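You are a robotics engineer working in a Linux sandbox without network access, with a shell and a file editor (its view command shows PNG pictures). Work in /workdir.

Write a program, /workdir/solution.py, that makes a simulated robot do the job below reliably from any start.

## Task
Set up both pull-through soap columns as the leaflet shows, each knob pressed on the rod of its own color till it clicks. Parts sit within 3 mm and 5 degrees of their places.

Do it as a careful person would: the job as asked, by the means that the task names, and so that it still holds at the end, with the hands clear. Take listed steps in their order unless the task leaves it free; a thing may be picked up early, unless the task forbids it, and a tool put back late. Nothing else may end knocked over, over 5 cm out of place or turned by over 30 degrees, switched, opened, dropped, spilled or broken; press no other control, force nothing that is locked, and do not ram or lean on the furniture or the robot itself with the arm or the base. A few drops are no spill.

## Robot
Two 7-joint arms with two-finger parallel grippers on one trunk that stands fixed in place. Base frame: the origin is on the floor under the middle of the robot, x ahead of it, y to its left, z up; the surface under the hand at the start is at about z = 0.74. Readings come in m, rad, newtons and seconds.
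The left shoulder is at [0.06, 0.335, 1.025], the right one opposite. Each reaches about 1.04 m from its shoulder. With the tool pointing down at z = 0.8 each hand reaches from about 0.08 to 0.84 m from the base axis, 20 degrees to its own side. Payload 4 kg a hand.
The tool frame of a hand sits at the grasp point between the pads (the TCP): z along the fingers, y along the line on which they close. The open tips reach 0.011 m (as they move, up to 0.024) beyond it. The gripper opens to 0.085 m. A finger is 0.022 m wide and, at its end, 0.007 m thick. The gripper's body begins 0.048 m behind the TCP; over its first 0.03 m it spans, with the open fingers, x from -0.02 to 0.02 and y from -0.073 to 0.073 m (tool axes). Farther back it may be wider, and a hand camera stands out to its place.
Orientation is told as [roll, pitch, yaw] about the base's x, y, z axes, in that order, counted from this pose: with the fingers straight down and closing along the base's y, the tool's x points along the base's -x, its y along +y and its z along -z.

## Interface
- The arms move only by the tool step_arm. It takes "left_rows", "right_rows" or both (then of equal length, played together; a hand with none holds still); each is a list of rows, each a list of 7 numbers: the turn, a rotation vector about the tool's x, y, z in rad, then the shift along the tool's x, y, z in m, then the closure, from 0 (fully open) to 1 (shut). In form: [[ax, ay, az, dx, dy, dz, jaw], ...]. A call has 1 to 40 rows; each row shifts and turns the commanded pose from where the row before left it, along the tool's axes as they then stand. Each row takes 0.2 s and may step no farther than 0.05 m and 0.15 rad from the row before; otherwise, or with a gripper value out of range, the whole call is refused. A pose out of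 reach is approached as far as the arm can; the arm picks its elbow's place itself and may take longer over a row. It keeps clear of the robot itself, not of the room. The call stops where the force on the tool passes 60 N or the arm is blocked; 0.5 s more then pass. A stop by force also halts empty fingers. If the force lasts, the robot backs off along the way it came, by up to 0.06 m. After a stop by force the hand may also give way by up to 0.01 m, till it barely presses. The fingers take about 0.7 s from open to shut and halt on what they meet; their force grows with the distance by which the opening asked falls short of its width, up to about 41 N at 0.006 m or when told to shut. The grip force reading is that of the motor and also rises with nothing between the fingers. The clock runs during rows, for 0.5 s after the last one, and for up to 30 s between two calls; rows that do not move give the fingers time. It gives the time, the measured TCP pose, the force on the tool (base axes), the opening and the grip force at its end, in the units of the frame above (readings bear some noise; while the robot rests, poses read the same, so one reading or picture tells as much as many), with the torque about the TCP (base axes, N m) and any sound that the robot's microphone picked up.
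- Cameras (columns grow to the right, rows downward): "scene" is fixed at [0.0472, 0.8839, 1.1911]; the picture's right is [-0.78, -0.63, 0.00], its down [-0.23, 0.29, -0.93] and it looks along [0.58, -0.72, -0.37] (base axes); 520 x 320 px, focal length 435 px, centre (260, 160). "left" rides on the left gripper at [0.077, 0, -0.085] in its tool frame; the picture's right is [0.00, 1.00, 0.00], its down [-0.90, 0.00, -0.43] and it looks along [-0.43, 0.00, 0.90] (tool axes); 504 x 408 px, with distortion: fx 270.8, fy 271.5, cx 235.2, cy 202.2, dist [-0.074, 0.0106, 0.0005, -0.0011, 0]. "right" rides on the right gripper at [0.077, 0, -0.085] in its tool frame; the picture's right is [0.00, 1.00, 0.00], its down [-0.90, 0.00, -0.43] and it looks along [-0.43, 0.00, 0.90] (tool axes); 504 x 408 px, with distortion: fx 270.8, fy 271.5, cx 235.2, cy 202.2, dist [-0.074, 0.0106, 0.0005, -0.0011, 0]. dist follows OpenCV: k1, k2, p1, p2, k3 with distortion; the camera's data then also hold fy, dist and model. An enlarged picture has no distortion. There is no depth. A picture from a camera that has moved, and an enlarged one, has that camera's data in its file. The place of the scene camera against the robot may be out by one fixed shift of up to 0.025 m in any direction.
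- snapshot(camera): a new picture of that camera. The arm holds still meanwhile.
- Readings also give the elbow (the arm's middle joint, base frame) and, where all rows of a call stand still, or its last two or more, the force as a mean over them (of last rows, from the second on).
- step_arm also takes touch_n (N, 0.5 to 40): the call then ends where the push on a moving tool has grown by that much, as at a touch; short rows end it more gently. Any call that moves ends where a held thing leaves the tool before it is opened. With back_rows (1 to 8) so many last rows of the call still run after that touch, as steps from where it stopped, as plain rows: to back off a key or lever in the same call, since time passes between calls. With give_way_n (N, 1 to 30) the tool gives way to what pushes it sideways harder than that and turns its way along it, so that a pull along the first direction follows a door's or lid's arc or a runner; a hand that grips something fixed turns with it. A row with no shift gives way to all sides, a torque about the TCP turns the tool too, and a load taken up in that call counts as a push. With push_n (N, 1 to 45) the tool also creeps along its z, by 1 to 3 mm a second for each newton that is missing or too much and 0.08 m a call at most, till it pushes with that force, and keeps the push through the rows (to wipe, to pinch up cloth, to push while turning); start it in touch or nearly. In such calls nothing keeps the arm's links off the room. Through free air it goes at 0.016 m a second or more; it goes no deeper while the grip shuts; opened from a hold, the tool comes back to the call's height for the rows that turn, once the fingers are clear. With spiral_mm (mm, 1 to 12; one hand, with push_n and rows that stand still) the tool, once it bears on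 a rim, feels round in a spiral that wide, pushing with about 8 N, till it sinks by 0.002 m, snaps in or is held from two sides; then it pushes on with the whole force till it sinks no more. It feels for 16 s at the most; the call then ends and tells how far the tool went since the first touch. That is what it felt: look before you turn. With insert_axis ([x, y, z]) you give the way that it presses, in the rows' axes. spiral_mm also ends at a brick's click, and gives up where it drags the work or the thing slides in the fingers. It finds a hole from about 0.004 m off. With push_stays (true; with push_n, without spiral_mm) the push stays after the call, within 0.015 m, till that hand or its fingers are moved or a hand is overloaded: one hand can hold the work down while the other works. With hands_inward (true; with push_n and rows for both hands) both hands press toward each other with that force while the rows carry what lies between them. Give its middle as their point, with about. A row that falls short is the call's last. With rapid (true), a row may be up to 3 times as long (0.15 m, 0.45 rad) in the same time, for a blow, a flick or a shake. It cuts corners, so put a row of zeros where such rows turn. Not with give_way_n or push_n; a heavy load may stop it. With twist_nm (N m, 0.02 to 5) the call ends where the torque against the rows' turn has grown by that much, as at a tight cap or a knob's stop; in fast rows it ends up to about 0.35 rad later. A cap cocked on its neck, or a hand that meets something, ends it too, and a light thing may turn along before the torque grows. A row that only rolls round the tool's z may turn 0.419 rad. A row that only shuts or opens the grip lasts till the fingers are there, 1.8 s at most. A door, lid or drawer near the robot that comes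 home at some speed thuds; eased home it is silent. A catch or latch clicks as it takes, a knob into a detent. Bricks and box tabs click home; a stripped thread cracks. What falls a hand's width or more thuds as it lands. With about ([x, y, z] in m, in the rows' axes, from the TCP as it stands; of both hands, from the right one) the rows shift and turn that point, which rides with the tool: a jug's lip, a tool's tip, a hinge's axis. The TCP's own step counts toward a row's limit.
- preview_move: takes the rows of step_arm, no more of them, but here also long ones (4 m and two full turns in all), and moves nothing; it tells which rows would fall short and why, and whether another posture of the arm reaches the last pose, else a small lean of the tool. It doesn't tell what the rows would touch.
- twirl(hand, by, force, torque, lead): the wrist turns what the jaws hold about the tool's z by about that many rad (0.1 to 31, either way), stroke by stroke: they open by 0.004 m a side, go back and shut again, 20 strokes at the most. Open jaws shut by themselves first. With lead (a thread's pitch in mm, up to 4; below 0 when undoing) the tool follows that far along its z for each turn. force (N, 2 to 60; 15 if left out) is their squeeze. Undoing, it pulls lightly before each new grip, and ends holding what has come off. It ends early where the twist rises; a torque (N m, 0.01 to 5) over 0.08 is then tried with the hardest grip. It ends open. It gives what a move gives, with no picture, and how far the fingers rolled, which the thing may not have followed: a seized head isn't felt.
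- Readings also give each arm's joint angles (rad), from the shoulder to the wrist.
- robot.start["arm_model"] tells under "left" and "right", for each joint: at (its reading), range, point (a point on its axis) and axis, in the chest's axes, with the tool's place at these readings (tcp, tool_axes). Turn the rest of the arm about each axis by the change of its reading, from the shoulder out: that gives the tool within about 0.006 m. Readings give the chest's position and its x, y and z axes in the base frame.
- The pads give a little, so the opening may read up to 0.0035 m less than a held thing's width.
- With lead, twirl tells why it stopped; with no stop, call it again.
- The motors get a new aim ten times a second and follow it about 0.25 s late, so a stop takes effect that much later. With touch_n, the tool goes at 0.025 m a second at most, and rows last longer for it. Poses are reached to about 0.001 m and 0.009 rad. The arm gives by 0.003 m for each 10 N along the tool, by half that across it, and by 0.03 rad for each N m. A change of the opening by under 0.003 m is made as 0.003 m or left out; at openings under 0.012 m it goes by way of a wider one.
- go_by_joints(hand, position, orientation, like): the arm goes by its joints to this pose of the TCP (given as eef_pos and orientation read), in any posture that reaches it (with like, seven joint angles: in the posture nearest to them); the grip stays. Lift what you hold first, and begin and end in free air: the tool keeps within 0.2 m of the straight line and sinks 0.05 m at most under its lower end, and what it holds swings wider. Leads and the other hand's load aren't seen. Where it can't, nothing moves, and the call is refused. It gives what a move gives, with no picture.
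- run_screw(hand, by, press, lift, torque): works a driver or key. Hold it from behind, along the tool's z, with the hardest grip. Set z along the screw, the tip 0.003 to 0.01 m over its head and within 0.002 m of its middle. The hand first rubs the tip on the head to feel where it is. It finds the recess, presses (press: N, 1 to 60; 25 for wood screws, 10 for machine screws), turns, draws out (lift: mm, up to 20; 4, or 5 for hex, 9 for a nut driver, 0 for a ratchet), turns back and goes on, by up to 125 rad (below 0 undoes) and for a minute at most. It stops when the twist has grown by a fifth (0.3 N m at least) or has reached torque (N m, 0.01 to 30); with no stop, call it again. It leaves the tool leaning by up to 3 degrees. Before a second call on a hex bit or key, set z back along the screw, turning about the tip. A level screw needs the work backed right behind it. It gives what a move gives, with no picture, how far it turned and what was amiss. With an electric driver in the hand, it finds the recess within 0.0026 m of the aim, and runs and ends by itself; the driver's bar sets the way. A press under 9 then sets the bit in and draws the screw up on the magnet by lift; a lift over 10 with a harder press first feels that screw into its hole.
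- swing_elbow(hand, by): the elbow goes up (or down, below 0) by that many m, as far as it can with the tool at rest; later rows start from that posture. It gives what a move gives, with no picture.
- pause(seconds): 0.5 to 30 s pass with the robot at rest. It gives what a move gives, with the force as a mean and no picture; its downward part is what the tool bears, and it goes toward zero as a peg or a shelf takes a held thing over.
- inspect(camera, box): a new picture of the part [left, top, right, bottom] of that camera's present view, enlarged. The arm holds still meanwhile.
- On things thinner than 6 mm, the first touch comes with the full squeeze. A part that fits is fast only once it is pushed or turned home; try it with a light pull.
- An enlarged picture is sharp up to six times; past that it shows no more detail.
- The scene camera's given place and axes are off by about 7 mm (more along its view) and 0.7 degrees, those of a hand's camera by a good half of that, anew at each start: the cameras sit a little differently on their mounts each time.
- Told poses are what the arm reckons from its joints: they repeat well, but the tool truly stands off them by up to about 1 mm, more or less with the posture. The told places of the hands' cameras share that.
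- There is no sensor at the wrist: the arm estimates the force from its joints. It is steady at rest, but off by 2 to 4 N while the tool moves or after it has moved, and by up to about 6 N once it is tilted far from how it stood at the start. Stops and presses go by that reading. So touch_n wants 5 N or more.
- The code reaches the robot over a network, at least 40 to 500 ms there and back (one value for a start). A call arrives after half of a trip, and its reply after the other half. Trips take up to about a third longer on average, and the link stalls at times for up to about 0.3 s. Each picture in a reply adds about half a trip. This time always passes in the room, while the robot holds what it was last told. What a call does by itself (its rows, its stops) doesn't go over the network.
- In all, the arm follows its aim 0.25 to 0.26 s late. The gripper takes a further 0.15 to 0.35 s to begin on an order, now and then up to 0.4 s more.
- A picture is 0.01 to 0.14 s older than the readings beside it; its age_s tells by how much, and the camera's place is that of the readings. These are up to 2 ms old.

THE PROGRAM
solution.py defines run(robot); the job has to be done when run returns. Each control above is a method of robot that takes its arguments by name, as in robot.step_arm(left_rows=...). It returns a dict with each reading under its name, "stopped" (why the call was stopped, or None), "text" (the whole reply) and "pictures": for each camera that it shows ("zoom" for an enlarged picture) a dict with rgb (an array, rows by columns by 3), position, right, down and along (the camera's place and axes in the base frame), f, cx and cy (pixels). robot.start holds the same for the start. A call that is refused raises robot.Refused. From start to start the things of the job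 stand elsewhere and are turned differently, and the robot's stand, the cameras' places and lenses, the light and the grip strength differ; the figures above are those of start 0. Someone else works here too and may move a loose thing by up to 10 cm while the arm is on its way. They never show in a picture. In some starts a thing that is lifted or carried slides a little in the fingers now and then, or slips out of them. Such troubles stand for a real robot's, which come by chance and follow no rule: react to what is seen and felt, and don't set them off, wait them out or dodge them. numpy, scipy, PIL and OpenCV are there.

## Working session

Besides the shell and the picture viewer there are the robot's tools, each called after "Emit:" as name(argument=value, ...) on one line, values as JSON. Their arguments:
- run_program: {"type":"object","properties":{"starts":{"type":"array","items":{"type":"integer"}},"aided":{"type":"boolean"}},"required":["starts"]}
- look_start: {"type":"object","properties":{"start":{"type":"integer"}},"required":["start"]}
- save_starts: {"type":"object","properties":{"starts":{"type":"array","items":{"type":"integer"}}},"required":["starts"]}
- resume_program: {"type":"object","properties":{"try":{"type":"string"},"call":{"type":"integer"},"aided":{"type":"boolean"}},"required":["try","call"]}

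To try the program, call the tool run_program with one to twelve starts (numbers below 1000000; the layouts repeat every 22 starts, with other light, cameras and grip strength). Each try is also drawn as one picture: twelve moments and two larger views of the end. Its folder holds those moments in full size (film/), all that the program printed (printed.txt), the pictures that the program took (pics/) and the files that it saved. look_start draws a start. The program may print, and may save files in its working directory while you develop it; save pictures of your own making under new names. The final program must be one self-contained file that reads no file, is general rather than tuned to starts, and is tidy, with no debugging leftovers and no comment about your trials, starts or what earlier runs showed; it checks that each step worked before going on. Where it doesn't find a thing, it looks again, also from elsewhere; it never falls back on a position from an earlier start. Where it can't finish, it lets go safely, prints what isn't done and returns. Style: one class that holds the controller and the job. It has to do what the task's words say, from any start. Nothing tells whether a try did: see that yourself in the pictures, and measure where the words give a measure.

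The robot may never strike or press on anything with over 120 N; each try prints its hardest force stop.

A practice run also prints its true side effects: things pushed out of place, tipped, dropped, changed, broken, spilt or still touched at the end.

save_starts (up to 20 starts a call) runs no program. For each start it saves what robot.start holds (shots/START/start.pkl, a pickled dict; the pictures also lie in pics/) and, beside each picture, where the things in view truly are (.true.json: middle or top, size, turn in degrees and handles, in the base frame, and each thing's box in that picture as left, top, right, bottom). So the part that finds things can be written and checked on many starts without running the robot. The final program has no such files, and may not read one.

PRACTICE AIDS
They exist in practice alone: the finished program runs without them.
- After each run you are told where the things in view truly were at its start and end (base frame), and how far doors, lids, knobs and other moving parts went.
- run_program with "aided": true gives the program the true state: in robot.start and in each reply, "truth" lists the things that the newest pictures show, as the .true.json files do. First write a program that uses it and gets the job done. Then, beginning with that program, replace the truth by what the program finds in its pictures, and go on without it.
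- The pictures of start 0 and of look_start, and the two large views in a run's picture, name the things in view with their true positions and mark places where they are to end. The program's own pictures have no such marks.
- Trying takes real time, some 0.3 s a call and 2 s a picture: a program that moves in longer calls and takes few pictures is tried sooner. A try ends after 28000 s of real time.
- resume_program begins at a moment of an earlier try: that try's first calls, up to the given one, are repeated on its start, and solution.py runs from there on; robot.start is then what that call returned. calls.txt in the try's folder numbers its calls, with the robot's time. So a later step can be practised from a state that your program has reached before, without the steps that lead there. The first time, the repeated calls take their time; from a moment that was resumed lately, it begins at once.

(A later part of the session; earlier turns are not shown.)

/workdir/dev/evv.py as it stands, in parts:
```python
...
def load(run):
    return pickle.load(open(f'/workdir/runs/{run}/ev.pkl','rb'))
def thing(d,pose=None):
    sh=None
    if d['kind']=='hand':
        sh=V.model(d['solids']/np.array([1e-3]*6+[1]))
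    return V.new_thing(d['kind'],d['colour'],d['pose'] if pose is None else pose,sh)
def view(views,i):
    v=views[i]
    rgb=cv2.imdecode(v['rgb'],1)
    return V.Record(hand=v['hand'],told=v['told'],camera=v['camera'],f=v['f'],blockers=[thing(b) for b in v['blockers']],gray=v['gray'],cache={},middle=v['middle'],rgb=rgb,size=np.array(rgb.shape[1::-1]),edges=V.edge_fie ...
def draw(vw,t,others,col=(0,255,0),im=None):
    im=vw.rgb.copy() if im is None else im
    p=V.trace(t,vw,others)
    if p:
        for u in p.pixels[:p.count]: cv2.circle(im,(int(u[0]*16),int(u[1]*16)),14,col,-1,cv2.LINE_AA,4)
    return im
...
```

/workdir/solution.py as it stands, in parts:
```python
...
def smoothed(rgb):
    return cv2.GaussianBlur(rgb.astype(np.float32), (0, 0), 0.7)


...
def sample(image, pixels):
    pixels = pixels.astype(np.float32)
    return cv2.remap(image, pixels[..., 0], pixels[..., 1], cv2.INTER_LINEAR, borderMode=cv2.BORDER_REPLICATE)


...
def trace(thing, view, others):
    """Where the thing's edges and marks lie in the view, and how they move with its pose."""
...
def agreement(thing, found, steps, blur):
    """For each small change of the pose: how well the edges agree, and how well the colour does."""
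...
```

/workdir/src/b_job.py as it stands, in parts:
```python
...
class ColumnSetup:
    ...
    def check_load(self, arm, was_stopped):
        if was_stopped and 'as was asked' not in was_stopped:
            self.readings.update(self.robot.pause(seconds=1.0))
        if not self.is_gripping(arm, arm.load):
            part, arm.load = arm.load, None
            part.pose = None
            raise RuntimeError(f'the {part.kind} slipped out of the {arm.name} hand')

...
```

Emit:
run_program(starts=[56,59], aided=true)

```text
start 56: the program ran to its end; ended at 767 s after 460 calls; force stops 0; side effects: none; picture: runs/026_start56/film.png
truly, at the start (base frame, m): column stand middle [0.511, 0.105, 0.777], turned 106.0 degrees; double ring yoke middle [0.579, 0.5, 0.75], turned 82.0 degrees; end cup middle [0.324, 0.324, 0.756], turned 23.0 degrees; column tube middle [0.381, 0.51, 0.79], turned -24.0 degrees; pink disc rod middle [0.401, 0.377, 0.809], turned 147.0 degrees; spoked rod guide middle [0.306, 0.447, 0.753], turned -175.0 degrees; end cup middle [0.31, -0.052, 0.756], turned -120.0 degrees; column tube middle [0.478, -0.282, 0.791], turned -154.0 degrees; teal disc rod middle [0.486, -0.136, 0.809], turned 138.0 degrees; spoked rod guide middle [0.35, -0.229, 0.753], turned -5.0 degrees; pink knob middle [0.454, -0.052, 0.755], turned 17.0 degrees; teal knob middle [0.593, -0.172, 0.755], turned -63.0 degrees; right column parts board middle [0.43, -0.168, 0.746], turned -95.0 degrees; left column parts board middle [0.466, 0.4, 0.746], turned -82.0 degrees; column mould leaflet middle [0.83, 0.085, 0.873], turned -84.0 degrees
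truly, at the end (base frame, m): column stand middle [0.511, 0.105, 0.777], turned 106.0 degrees; double ring yoke middle [0.511, 0.105, 0.81], turned 106.0 degrees; end cup middle [0.493, 0.166, 0.767], turned 23.0 degrees; column tube middle [0.493, 0.166, 0.806], turned -25.0 degrees; pink disc rod middle [0.494, 0.166, 0.824], turned 148.0 degrees; spoked rod guide middle [0.493, 0.166, 0.852], turned -161.0 degrees; end cup middle [0.529, 0.044, 0.767], turned -120.0 degrees; column tube middle [0.528, 0.044, 0.806], turned -157.0 degrees; teal disc rod middle [0.528, 0.044, 0.824], turned 139.0 degrees; spoked rod guide middle [0.528, 0.044, 0.852], turned -6.0 degrees; pink knob middle [0.494, 0.166, 0.888], turned -10.0 degrees; teal knob middle [0.528, 0.044, 0.888], turned -57.0 degrees; left column parts board middle [0.466, 0.401, 0.746], turned -82.0 degrees; thumb nut middle [0.518, -0.718, 0.746], turned -90.0 degrees; thumb nut middle [0.592, -0.718, 0.746], turned -90.0 degrees
Mishap: the stand is no longer where it was.
Mishap: the guide slipped out of the left hand.
Both columns are set up.

start 59: the program ran to its end; ended at 769 s after 472 calls; force stops 0; side effects: none; picture: runs/026_start59/film.png
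truly, at the start (base frame, m): column stand middle [0.584, 0.021, 0.777], turned -164.0 degrees; double ring yoke middle [0.716, 0.34, 0.75], turned 6.0 degrees; end cup middle [0.415, 0.292, 0.756], turned 3.0 degrees; column tube middle [0.554, 0.422, 0.79], turned 97.0 degrees; pink disc rod middle [0.62, 0.195, 0.809], turned 71.0 degrees; spoked rod guide middle [0.399, 0.392, 0.753], turned 40.0 degrees; end cup middle [0.447, -0.156, 0.756], turned -129.0 degrees; column tube middle [0.669, -0.189, 0.791], turned -124.0 degrees; teal disc rod middle [0.575, -0.252, 0.809], turned -88.0 degrees; spoked rod guide middle [0.413, -0.258, 0.753], turned 41.0 degrees; pink knob middle [0.687, -0.387, 0.752], turned -22.0 degrees; teal knob middle [0.631, -0.284, 0.757], turned 180.0 degrees; right column parts board middle [0.568, -0.23, 0.746], turned -101.0 degrees; left column parts board middle [0.552, 0.301, 0.746], turned -88.0 degrees
truly, at the end (base frame, m): column stand middle [0.584, 0.021, 0.777], turned -164.0 degrees; double ring yoke middle [0.584, 0.022, 0.81], turned 16.0 degrees; end cup middle [0.645, 0.039, 0.767], turned -12.0 degrees; column tube middle [0.644, 0.04, 0.806], turned 97.0 degrees; pink disc rod middle [0.645, 0.039, 0.824], turned 69.0 degrees; spoked rod guide middle [0.644, 0.04, 0.852], turned 39.0 degrees; end cup middle [0.523, 0.004, 0.767], turned -114.0 degrees; column tube middle [0.523, 0.004, 0.806], turned -124.0 degrees; teal disc rod middle [0.522, 0.004, 0.824], turned -88.0 degrees; spoked rod guide middle [0.523, 0.005, 0.852], turned 47.0 degrees; pink knob middle [0.645, 0.039, 0.888], turned 124.0 degrees; teal knob middle [0.522, 0.004, 0.888], turned -179.0 degrees; left column parts board middle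 [0.552, 0.301, 0.746], turned -88.0 degrees
Mishap: the knob cannot be put down as it is held.
Mishap: the knob cannot be put down as it is held.
Mishap: the right hand was stopped: the pose is out of reach.
Mishap: the right hand was stopped: the pose is out of reach.
Mishap: the right hand was stopped: the pose is out of reach.
Mishap: the right hand was stopped: the pose is out of reach.
Mishap: the right hand was stopped: the pose is out of reach.
Both columns are set up.
```

```bash
cd /workdir; awk '/advance knob pink/{p=1} p' runs/026_start59/log.txt | grep -vE "^   [a-z]|fit\[|TRUTH" | sed -E 's/ F \[[^]]*\]//; s/\[[0-9.]+s ev[0-9]+\]//; s/right hand out of reach, approached as far as the arm can:.*/OOR/; s/RuntimeError//; s/real [0-9]+//; s/, /,/g' | tr -s ' ' | cut -c1-135 | head -62
```

```text
 531.3 === advance knob pink 1 
 531.3 plan knob right cost 1.46 lean 12 open 42 roll 1.6->2.3 seat 
 531.3 #344 r n14 [686.8,-388.0,930.6] w 42.4 j [-0.2,0.9,-0.1,0.9,-0.1,1.4,1.6]
 537.4 measure knob m0.87 [690.5,-374.4,755.3] t98.8 h96.6 ERR [1,2,2] tilt 98 
 537.4 preview right hand would fall short: row 9 (row 9: the arm would meet the robot's body; short by 0.079 m and 0.349 rad; another 
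 537.4 plan knob right cost 3.21 lean 66 open 42 roll 4.6->5.0 spot [480.0,-160.0,746.3] t0.0 h-157.4 
 537.4 #349 r n34 [685.6,-398.3,815.0] w 42.4 j [-0.2,1.1,0.3,1.1,-0.9,1.3,-1.0]
 548.4 measure knob m0.87 [690.4,-375.1,754.7] t98.0 h98.7 ERR [1,2,1] tilt 98 
 548.4 preview right hand would fall short: row 6 (row 6: the arm would meet the robot's body; short by 0.075 m and 0.314 rad; another 
 548.4 plan knob right cost 1.87 lean 66 open 42 roll 4.6->5.0 spot [480.0,-160.0,746.3] t0.0 h-157.4 
 548.4 #354 r n2 [685.0,-399.6,802.4] w 42.4 j [-0.2,1.1,0.3,1.1,-0.9,1.3,-1.0]
 552.8 #355 r n10 {'touch_n': 8} [685.9,-398.2,768.6] w 42.4 j [-0.2,1.1,0.3,1.1,-0.9,1.3,-1.0]
 555.5 #356 r n1 [685.7,-398.2,768.5] w 24.8 j [-0.2,1.1,0.3,1.1,-0.9,1.3,-1.0]
 557.6 #357 r n3 [685.4,-398.1,793.7] w 24.8 j [-0.2,1.1,0.3,1.1,-0.9,1.3,-1.0]
 559.0 #358 r n29 [467.3,-149.1,789.1] w 24.8 j [1.3,1.1,0.3,1.9,-2.0,-1.0,0.3]
 565.6 measure_load knob m0.74 in tool [11.4,-1.6,-24.7] t68.9 h-0.2 ERR [2,1,-1] tilt 1 
 565.6 TROUBLE ('the knob cannot be put down as it is held') 
 565.6 === advance knob pink 1 
 565.6 TROUBLE ('the knob cannot be put down as it is held') 
 565.6 === advance knob pink 1 
 565.6 #360 r n40 [403.6,33.7,803.5] w 24.8 j [0.6,1.4,-1.4,1.6,-1.5,-1.9,3.1] OOR
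 573.9 #361 r n14 [405.0,32.7,814.2] w 24.8 j [0.5,1.4,-1.4,1.6,-1.5,-2.0,3.1] OOR
 574.9 TROUBLE ('the right hand was stopped: the pose is out of reach') 
 574.9 === advance knob pink 1 
 574.9 #362 r n9 [405.1,32.5,814.0] w 24.8 j [0.5,1.4,-1.4,1.6,-1.5,-2.0,3.1] OOR
 576.1 #363 r n14 [405.0,30.9,830.0] w 24.8 j [0.5,1.4,-1.5,1.6,-1.5,-2.0,3.1] OOR
 577.2 TROUBLE ('the right hand was stopped: the pose is out of reach') 
 577.2 === advance knob pink 1 
 577.2 #364 r n10 [404.6,31.4,829.5] w 24.8 j [0.5,1.4,-1.5,1.6,-1.5,-2.0,3.1] OOR
 578.4 #365 r n13 [404.2,30.6,841.0] w 24.8 j [0.5,1.4,-1.5,1.6,-1.5,-2.0,3.1] OOR
 579.4 TROUBLE ('the right hand was stopped: the pose is out of reach') 
 579.4 === advance knob pink 1 
 579.4 #366 r n13 [404.1,30.7,840.8] w 24.8 j [0.5,1.4,-1.5,1.6,-1.5,-2.0,3.1] OOR
 580.5 #367 r n12 [404.2,30.5,844.9] w 24.8 j [0.5,1.4,-1.5,1.6,-1.5,-2.1,3.1] OOR
 581.5 TROUBLE ('the right hand was stopped: the pose is out of reach') 
 581.5 === advance knob pink 1 
 581.5 #368 r n40 [383.6,-110.6,789.5] w 24.8 j [-0.5,1.4,-1.5,2.0,-2.0,-1.0,0.7]
 590.5 measure_load knob m0.87 in tool [13.0,-1.5,-24.0] t69.5 h-0.2 ERR [0,2,0] tilt 96 
 590.5 #370 r n2 [383.5,-111.1,781.1] w 24.8 j [-0.5,1.4,-1.4,2.0,-2.0,-1.0,0.7]
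 592.2 #371 r n11 {'touch_n': 6} [383.9,-111.6,769.0] w 24.8 j [-0.5,1.4,-1.4,2.0,-2.0,-1.0,0.7] stopped in row 11 (right hand): the fo
 595.2 release knob rel [-233.0,-49.0,14.8] t98.0 h100.3
 595.2 #372 r n1 [383.8,-111.5,769.0] w 37.3 j [-0.5,1.4,-1.4,2.0,-2.0,-1.0,0.7]
 596.4 #373 r n4 [383.1,-111.4,829.5] w 37.3 j [-0.6,1.3,-1.5,2.0,-2.1,-1.0,0.7]
 597.9 === advance knob pink 1 
 597.9 #374 r n40 [406.2,-380.5,1028.1] w 85.3 j [-0.9,1.3,-2.2,1.7,-2.2,-2.1,3.1] OOR
 604.1 #375 r n3 [405.3,-378.8,1036.2] w 85.3 j [-0.9,1.2,-2.2,1.7,-2.2,-2.0,3.1] OOR
 605.1 #376 r n0 {'hand': 'right','position': [0.42,-0.52,1.08],'orientation': [0,0,-1],'like': [-0.5,0.3,0.0,1.5,0.0,1.3,2.6]} [419.9,
 616.5 TROUBLE ('the right hand was stopped: the pose is out of reach') 
 616.5 === advance knob pink 1 
 616.5 #377 r n2 [419.7,-519.3,1080.1] w 85.3 j [-0.5,0.2,-0.0,1.5,0.0,1.4,2.6]
 617.6 #378 l n11 [453.8,193.5,1028.8] w 85.3 j [0.2,0.3,-0.1,1.6,0.0,1.3,2.7]
 620.6 #382 l n9 [654.4,214.2,1029.6] w 85.3 j [0.2,0.8,-0.1,0.8,0.0,1.6,2.7]
 624.3 #386 l n9 [644.9,414.5,1029.7] w 85.3 j [-0.1,0.7,0.0,0.9,-0.0,1.6,2.8]
 628.0 #390 l n10 [415.0,405.1,1030.1] w 85.3 j [-0.2,0.2,0.0,1.7,-0.0,1.2,2.8]
 632.0 #394 l n5 [419.7,520.5,1079.9] w 85.3 j [-0.4,0.2,0.2,1.5,-0.0,1.4,2.7]
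 635.0 #395 r n11 [453.8,-193.9,1030.5] w 85.3 j [0.0,0.3,-0.4,1.6,0.1,1.3,2.6]
 638.0 #399 r n7 [654.1,-214.4,1029.9] w 85.3 j [0.1,0.8,-0.3,0.8,0.2,1.6,2.6]
 641.4 #403 r n7 [644.3,-414.8,1029.6] w 85.3 j [-0.2,0.7,-0.2,0.9,0.2,1.6,2.7]
 644.7 #407 r n10 [415.1,-404.4,1030.2] w 85.3 j [-0.5,0.2,-0.3,1.7,0.1,1.2,2.7]
 648.8 survey 
 648.8 plan knob right cost 1.51 lean 58 open 42 roll 4.4->5.0 spot [420.0,-40.0,740.0] t0.0 h-140.7 
 648.8 #412 r n35 [386.3,-115.7,930.3] w 42.4 j [0.6,0.3,-0.0,1.9,0.0,0.9,-1.7]
```

```bash
cd /workdir && grep -E "locate_stand|TROUBLE" runs/026_start56/log.txt | awk '{printf "%s %s %s; ", $1,$2,$5}'; echo; python - <<'E'
import glob,re,numpy as np
a=[]
for f in sorted(glob.glob('/workdir/runs/01[69]*/log.txt')+glob.glob('/workdir/runs/02*/log.txt')):
    m=[float(x) for x in re.findall(r'locate_stand stand m(\S+)',open(f).read())]; a.append((min(m),float(np.median(m)),f.split('/')[-2]))
print(sorted(a)[:8])
E
```

```text
163.4 fit[95] m0.83; 174.3 fit[97] m0.88; 202.4 fit[106] m0.77; 213.3 fit[108] m0.86; 236.7 fit[115] m0.80; 248.0 fit[117] m0.82; 273.2 fit[137] m0.84; 300.2 fit[152] m0.83; 327.0 fit[164] m0.84; 351.0 fit[179] m0.83; 372.4 fit[193] m0.43; 372.4 TROUBLE is; 376.7 fit[197] m0.50; 394.1 fit[200] m0.63; 465.8 fit[229] m0.83; 484.1 fit[232] m0.85; 507.8 TROUBLE slipped; 558.4 fit[241] m0.83; 561.9 fit[246] m0.82; 596.9 fit[269] m0.68; 614.5 fit[273] m0.76; 644.7 fit[282] m0.59; 659.8 fit[286] m0.62; 684.2 fit[327] m0.84; 700.9 fit[330] m0.84; 700.9 fit[333] m0.84; 727.2 fit[372] m0.83; 743.9 fit[375] m0.83; 758.9 fit[377] m0.83; 758.9 fit[379] m0.82; 
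[(0.43, 0.83, '026_start56'), (0.53, 0.755, '016_start1'), (0.66, 0.75, '016_start11'), (0.66, 0.83, '016_start7'), (0.67, 0.785, '020_start35'), (0.68, 0.845, '020_start41'), (0.71, 0.79, '016_start5'), (0.71, 0.825, '019_start31')]
```

```bash
cd /workdir && grep -h "preview" runs/01[6-9]*/log.txt runs/02*/log.txt | sed -E 's/.*would fall short: //' | cut -c1-170 | shuf -n 5 --random-source=solution.py; grep -h "out of reach," runs/023_start43/log.txt runs/026_start59/log.txt | sed -E 's/.*as the arm can: //' | cut -c1-130 | head -4; python - <<'E'
import sys; sys.path[:0]=['/workdir/src','/workdir/dev']
import evv,numpy as np, full as V, cv2
ev,views=evv.load('026_start56'); ims=[]
for k in (179,193,282):
    e=ev[k]; vw=evv.view(views,e['views'][0]); t=evv.thing(e['start'],e['pose']); o=[evv.thing(o) for o in e['others']]
    p=V.trace(t,vw,o); px=V.sample(V.smoothed(vw.rgb),p.pixels[None,p.count:])[0]; m=np.median(px,0); r,g,b=np.log((m+4)/(vw.gray+4))
    print(k,vw.hand,np.round([x[0] for x in V.agreement(t,[p],np.zeros((1,6)),0)],2),m.round(),vw.gray.round(),np.round([r-g,g-b,max(r,g)],2))
    ims.append(cv2.resize(evv.draw(vw,t,o)[...,::-1],(400,324)))
cv2.imwrite('dev/m.png',np.hstack(ims))
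E
```

```text
row 9, 10 (row 9: the arm would meet the robot's body; short by 0.008 m and 0.559 rad; another posture of the arm reaches the last pose)
row 9 (row 9: the arm would meet the robot's body; short by 0.006 m and 0.419 rad; another posture of the arm reaches the last pose)
row 9 (row 9: the arm would meet the robot's body; short by 0.012 m and 0.332 rad; another posture of the arm reaches the last pose)
row 6, 7 (row 6: the arm would meet the robot's body; short by 0.068 m and 0.279 rad; another posture of the arm reaches the last pose)
row 6 (row 6: the arm would meet the robot's body; short by 0.075 m and 0.314 rad; another posture of the arm reaches the last pose)
row 13 (row 13: the arm would me
row 1 (row 1: the arm would meet
row 32 (row 32: joint 7 at its 
row 1 (row 1: joint 7 at its en
179 right [0.83 0.41] [133. 122.  94.] [132. 157. 149.] [0.25 0.2  0.01]
193 right [0.83 0.23] [135. 124.  99.] [132. 157. 149.] [0.25 0.16 0.02]
282 right [0.86 0.29] [147. 137. 109.] [132. 157. 149.] [0.23 0.17 0.1 ]
```

View /workdir/dev/m.png

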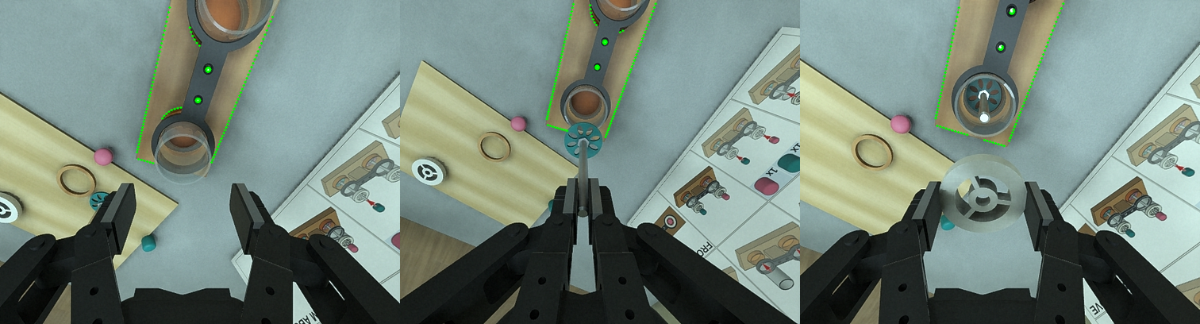

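```bash
cd /workdir && wc -l src/*.py && cat dev/ed.py && grep -n "def \|^class " src/b_job.py
```

```text
   762 src/a_vision.py
  1075 src/b_job.py
  1837 src/full.py
  3674 total
def edit(p,*pairs):
    p={'a':'/workdir/src/a_vision.py','b':'/workdir/src/b_job.py','w':'/workdir/dev/wrap.py'}.get(p,p); s=open(p).read()
    for q in pairs:
        if len(q)==3:
            i=s.index(q[0]); j=s.index(q[1],i); s=s[:i]+q[2]+s[j:]
        else:
            assert s.count(q[0])==1,(s.count(q[0]),q[0]); s=s.replace(*q)
    open(p,'w').write(s)
16:def tool_pose(state):
21:def bearing(arm, point):
25:def tool_state(arm, pose, roll=2.7):
33:def strain(arm, pose):
43:def stance(arm, point, heading):
52:def roll_of(arm, pose):
57:def hand_cloud(*openings):
64:def relief(things, berth=8):
74:def look_up(plan, points):
79:def spread(poses, cloud):
84:def clearance(poses, cloud, heights):
90:def crowding(poses, openings, ground, least):
98:def route(arm, start, end, cloud, ground, floor):
116:def paced(states, shift, turn):
128:def straight(start, end, shift):
135:def as_rows(start, poses, jaw):
140:def apart(one, other):
184:def grips(part):
206:def pinches(kind, way):
222:def spun(shape, pose, hold, tool):
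234:def approach_of(pose):
238:def backed_off(part, pick, more=0.0):
245:class ColumnSetup:
248:    def __init__(self, robot):
260:    def new_arm(self, name, side):
271:    def tool(self, arm):
275:    def opening(self, arm):
278:    def state(self, arm):
281:    def drive(self, arm, poses, **options):
301:    def check_load(self, arm, was_stopped):
309:    def is_gripping(self, arm, part):
312:    def set_opening(self, arm, opening):
315:    def cloud(self, arm, openings, load=None, hold=None):
320:    def move(self, arm, goal, floor=CRUISE):
339:    def slide(self, arm, shift, step=0.02):
342:    def park(self, arm):
353:    def untwist(self, arm):
361:    def take_turn(self, arm):
366:    def can_follow(self, arm, goals):
377:    def others(self, thing=None):
382:    def seated(self):
385:    def loose_parts(self):
388:    def nearer_arm(self, point):
391:    def look(self, arm, around=(), margin=0.012, box=None):
410:    def calibrate_view(arm, view):
413:    def adopt(self, thing, found):
428:    def sightings(self, thing, views, others, way):
436:    def sightings_aloft(self, part, views):
449:    def likely_fits(self, thing, poses, views, others, doubt):
454:    def is_possible(self, thing, others):
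464:    def find(self, thing, views):
475:    def survey(self):
519:    def check_seated(self, views):
528:    def reach_over(self, point):
535:    def place_things(self, things, views, keep=False):
556:    def calibrate(self, arm):
581:    def refresh(self, view, skip):
594:    def measure(self, part, views):
604:    def at_rest(found, views, others):
612:    def locate(self, arm, part):
624:    def locate_stand(self, view):
633:    def measure_load(self, arm):
651:    def seat(self, step):
654:    def free_spots(self, part, way):
675:    def seat_goal(self, step):
680:    def moves(self, part, step):
692:    def can_be_stood_up(self, part, ground):
696:    def pose_costs(self, arm, poses, room, ceiling):
707:    def pickings(self, arm, part, grip, ground):
714:    def placings(self, arm, part, hold, goal, ground, least):
721:    def plans(self, part, options, goals, ground, inertia):
750:    def plan(self, part, step, inertia):
764:    def placing(self, arm, goal):
775:    def fetch(self, part, step):
801:    def grip(self, arm, part, plan):
818:    def release(self, arm, rise):
825:    def set_down(self, arm, goal):
835:    def put_aside(self, arm):
845:    def lower_and_release(self, arm):
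850:    def entries(self, arm, step):
865:    def insert(self, arm, step):
882:        def tool_at(point, rise):
919:    def centre(self, arm, seat):
926:    def pass_yoke(self, arm, step, entry):
944:    def is_yoke_level(self, arm, step):
952:    def has_clicked(self):
955:    def press(self, arm, step):
972:    def true_up(self, arm, step):
989:    def is_at_seat(self, step, pose, slack=1.0):
995:    def sits_in_place(self, arm, step, slack=1.0):
1008:    def choose_part(self, step):
1015:    def next_step(self):
1018:    def advance(self, step):
1047:    def attempt(self, action, subject):
1059:    def run(self):
1074:def run(robot):
```

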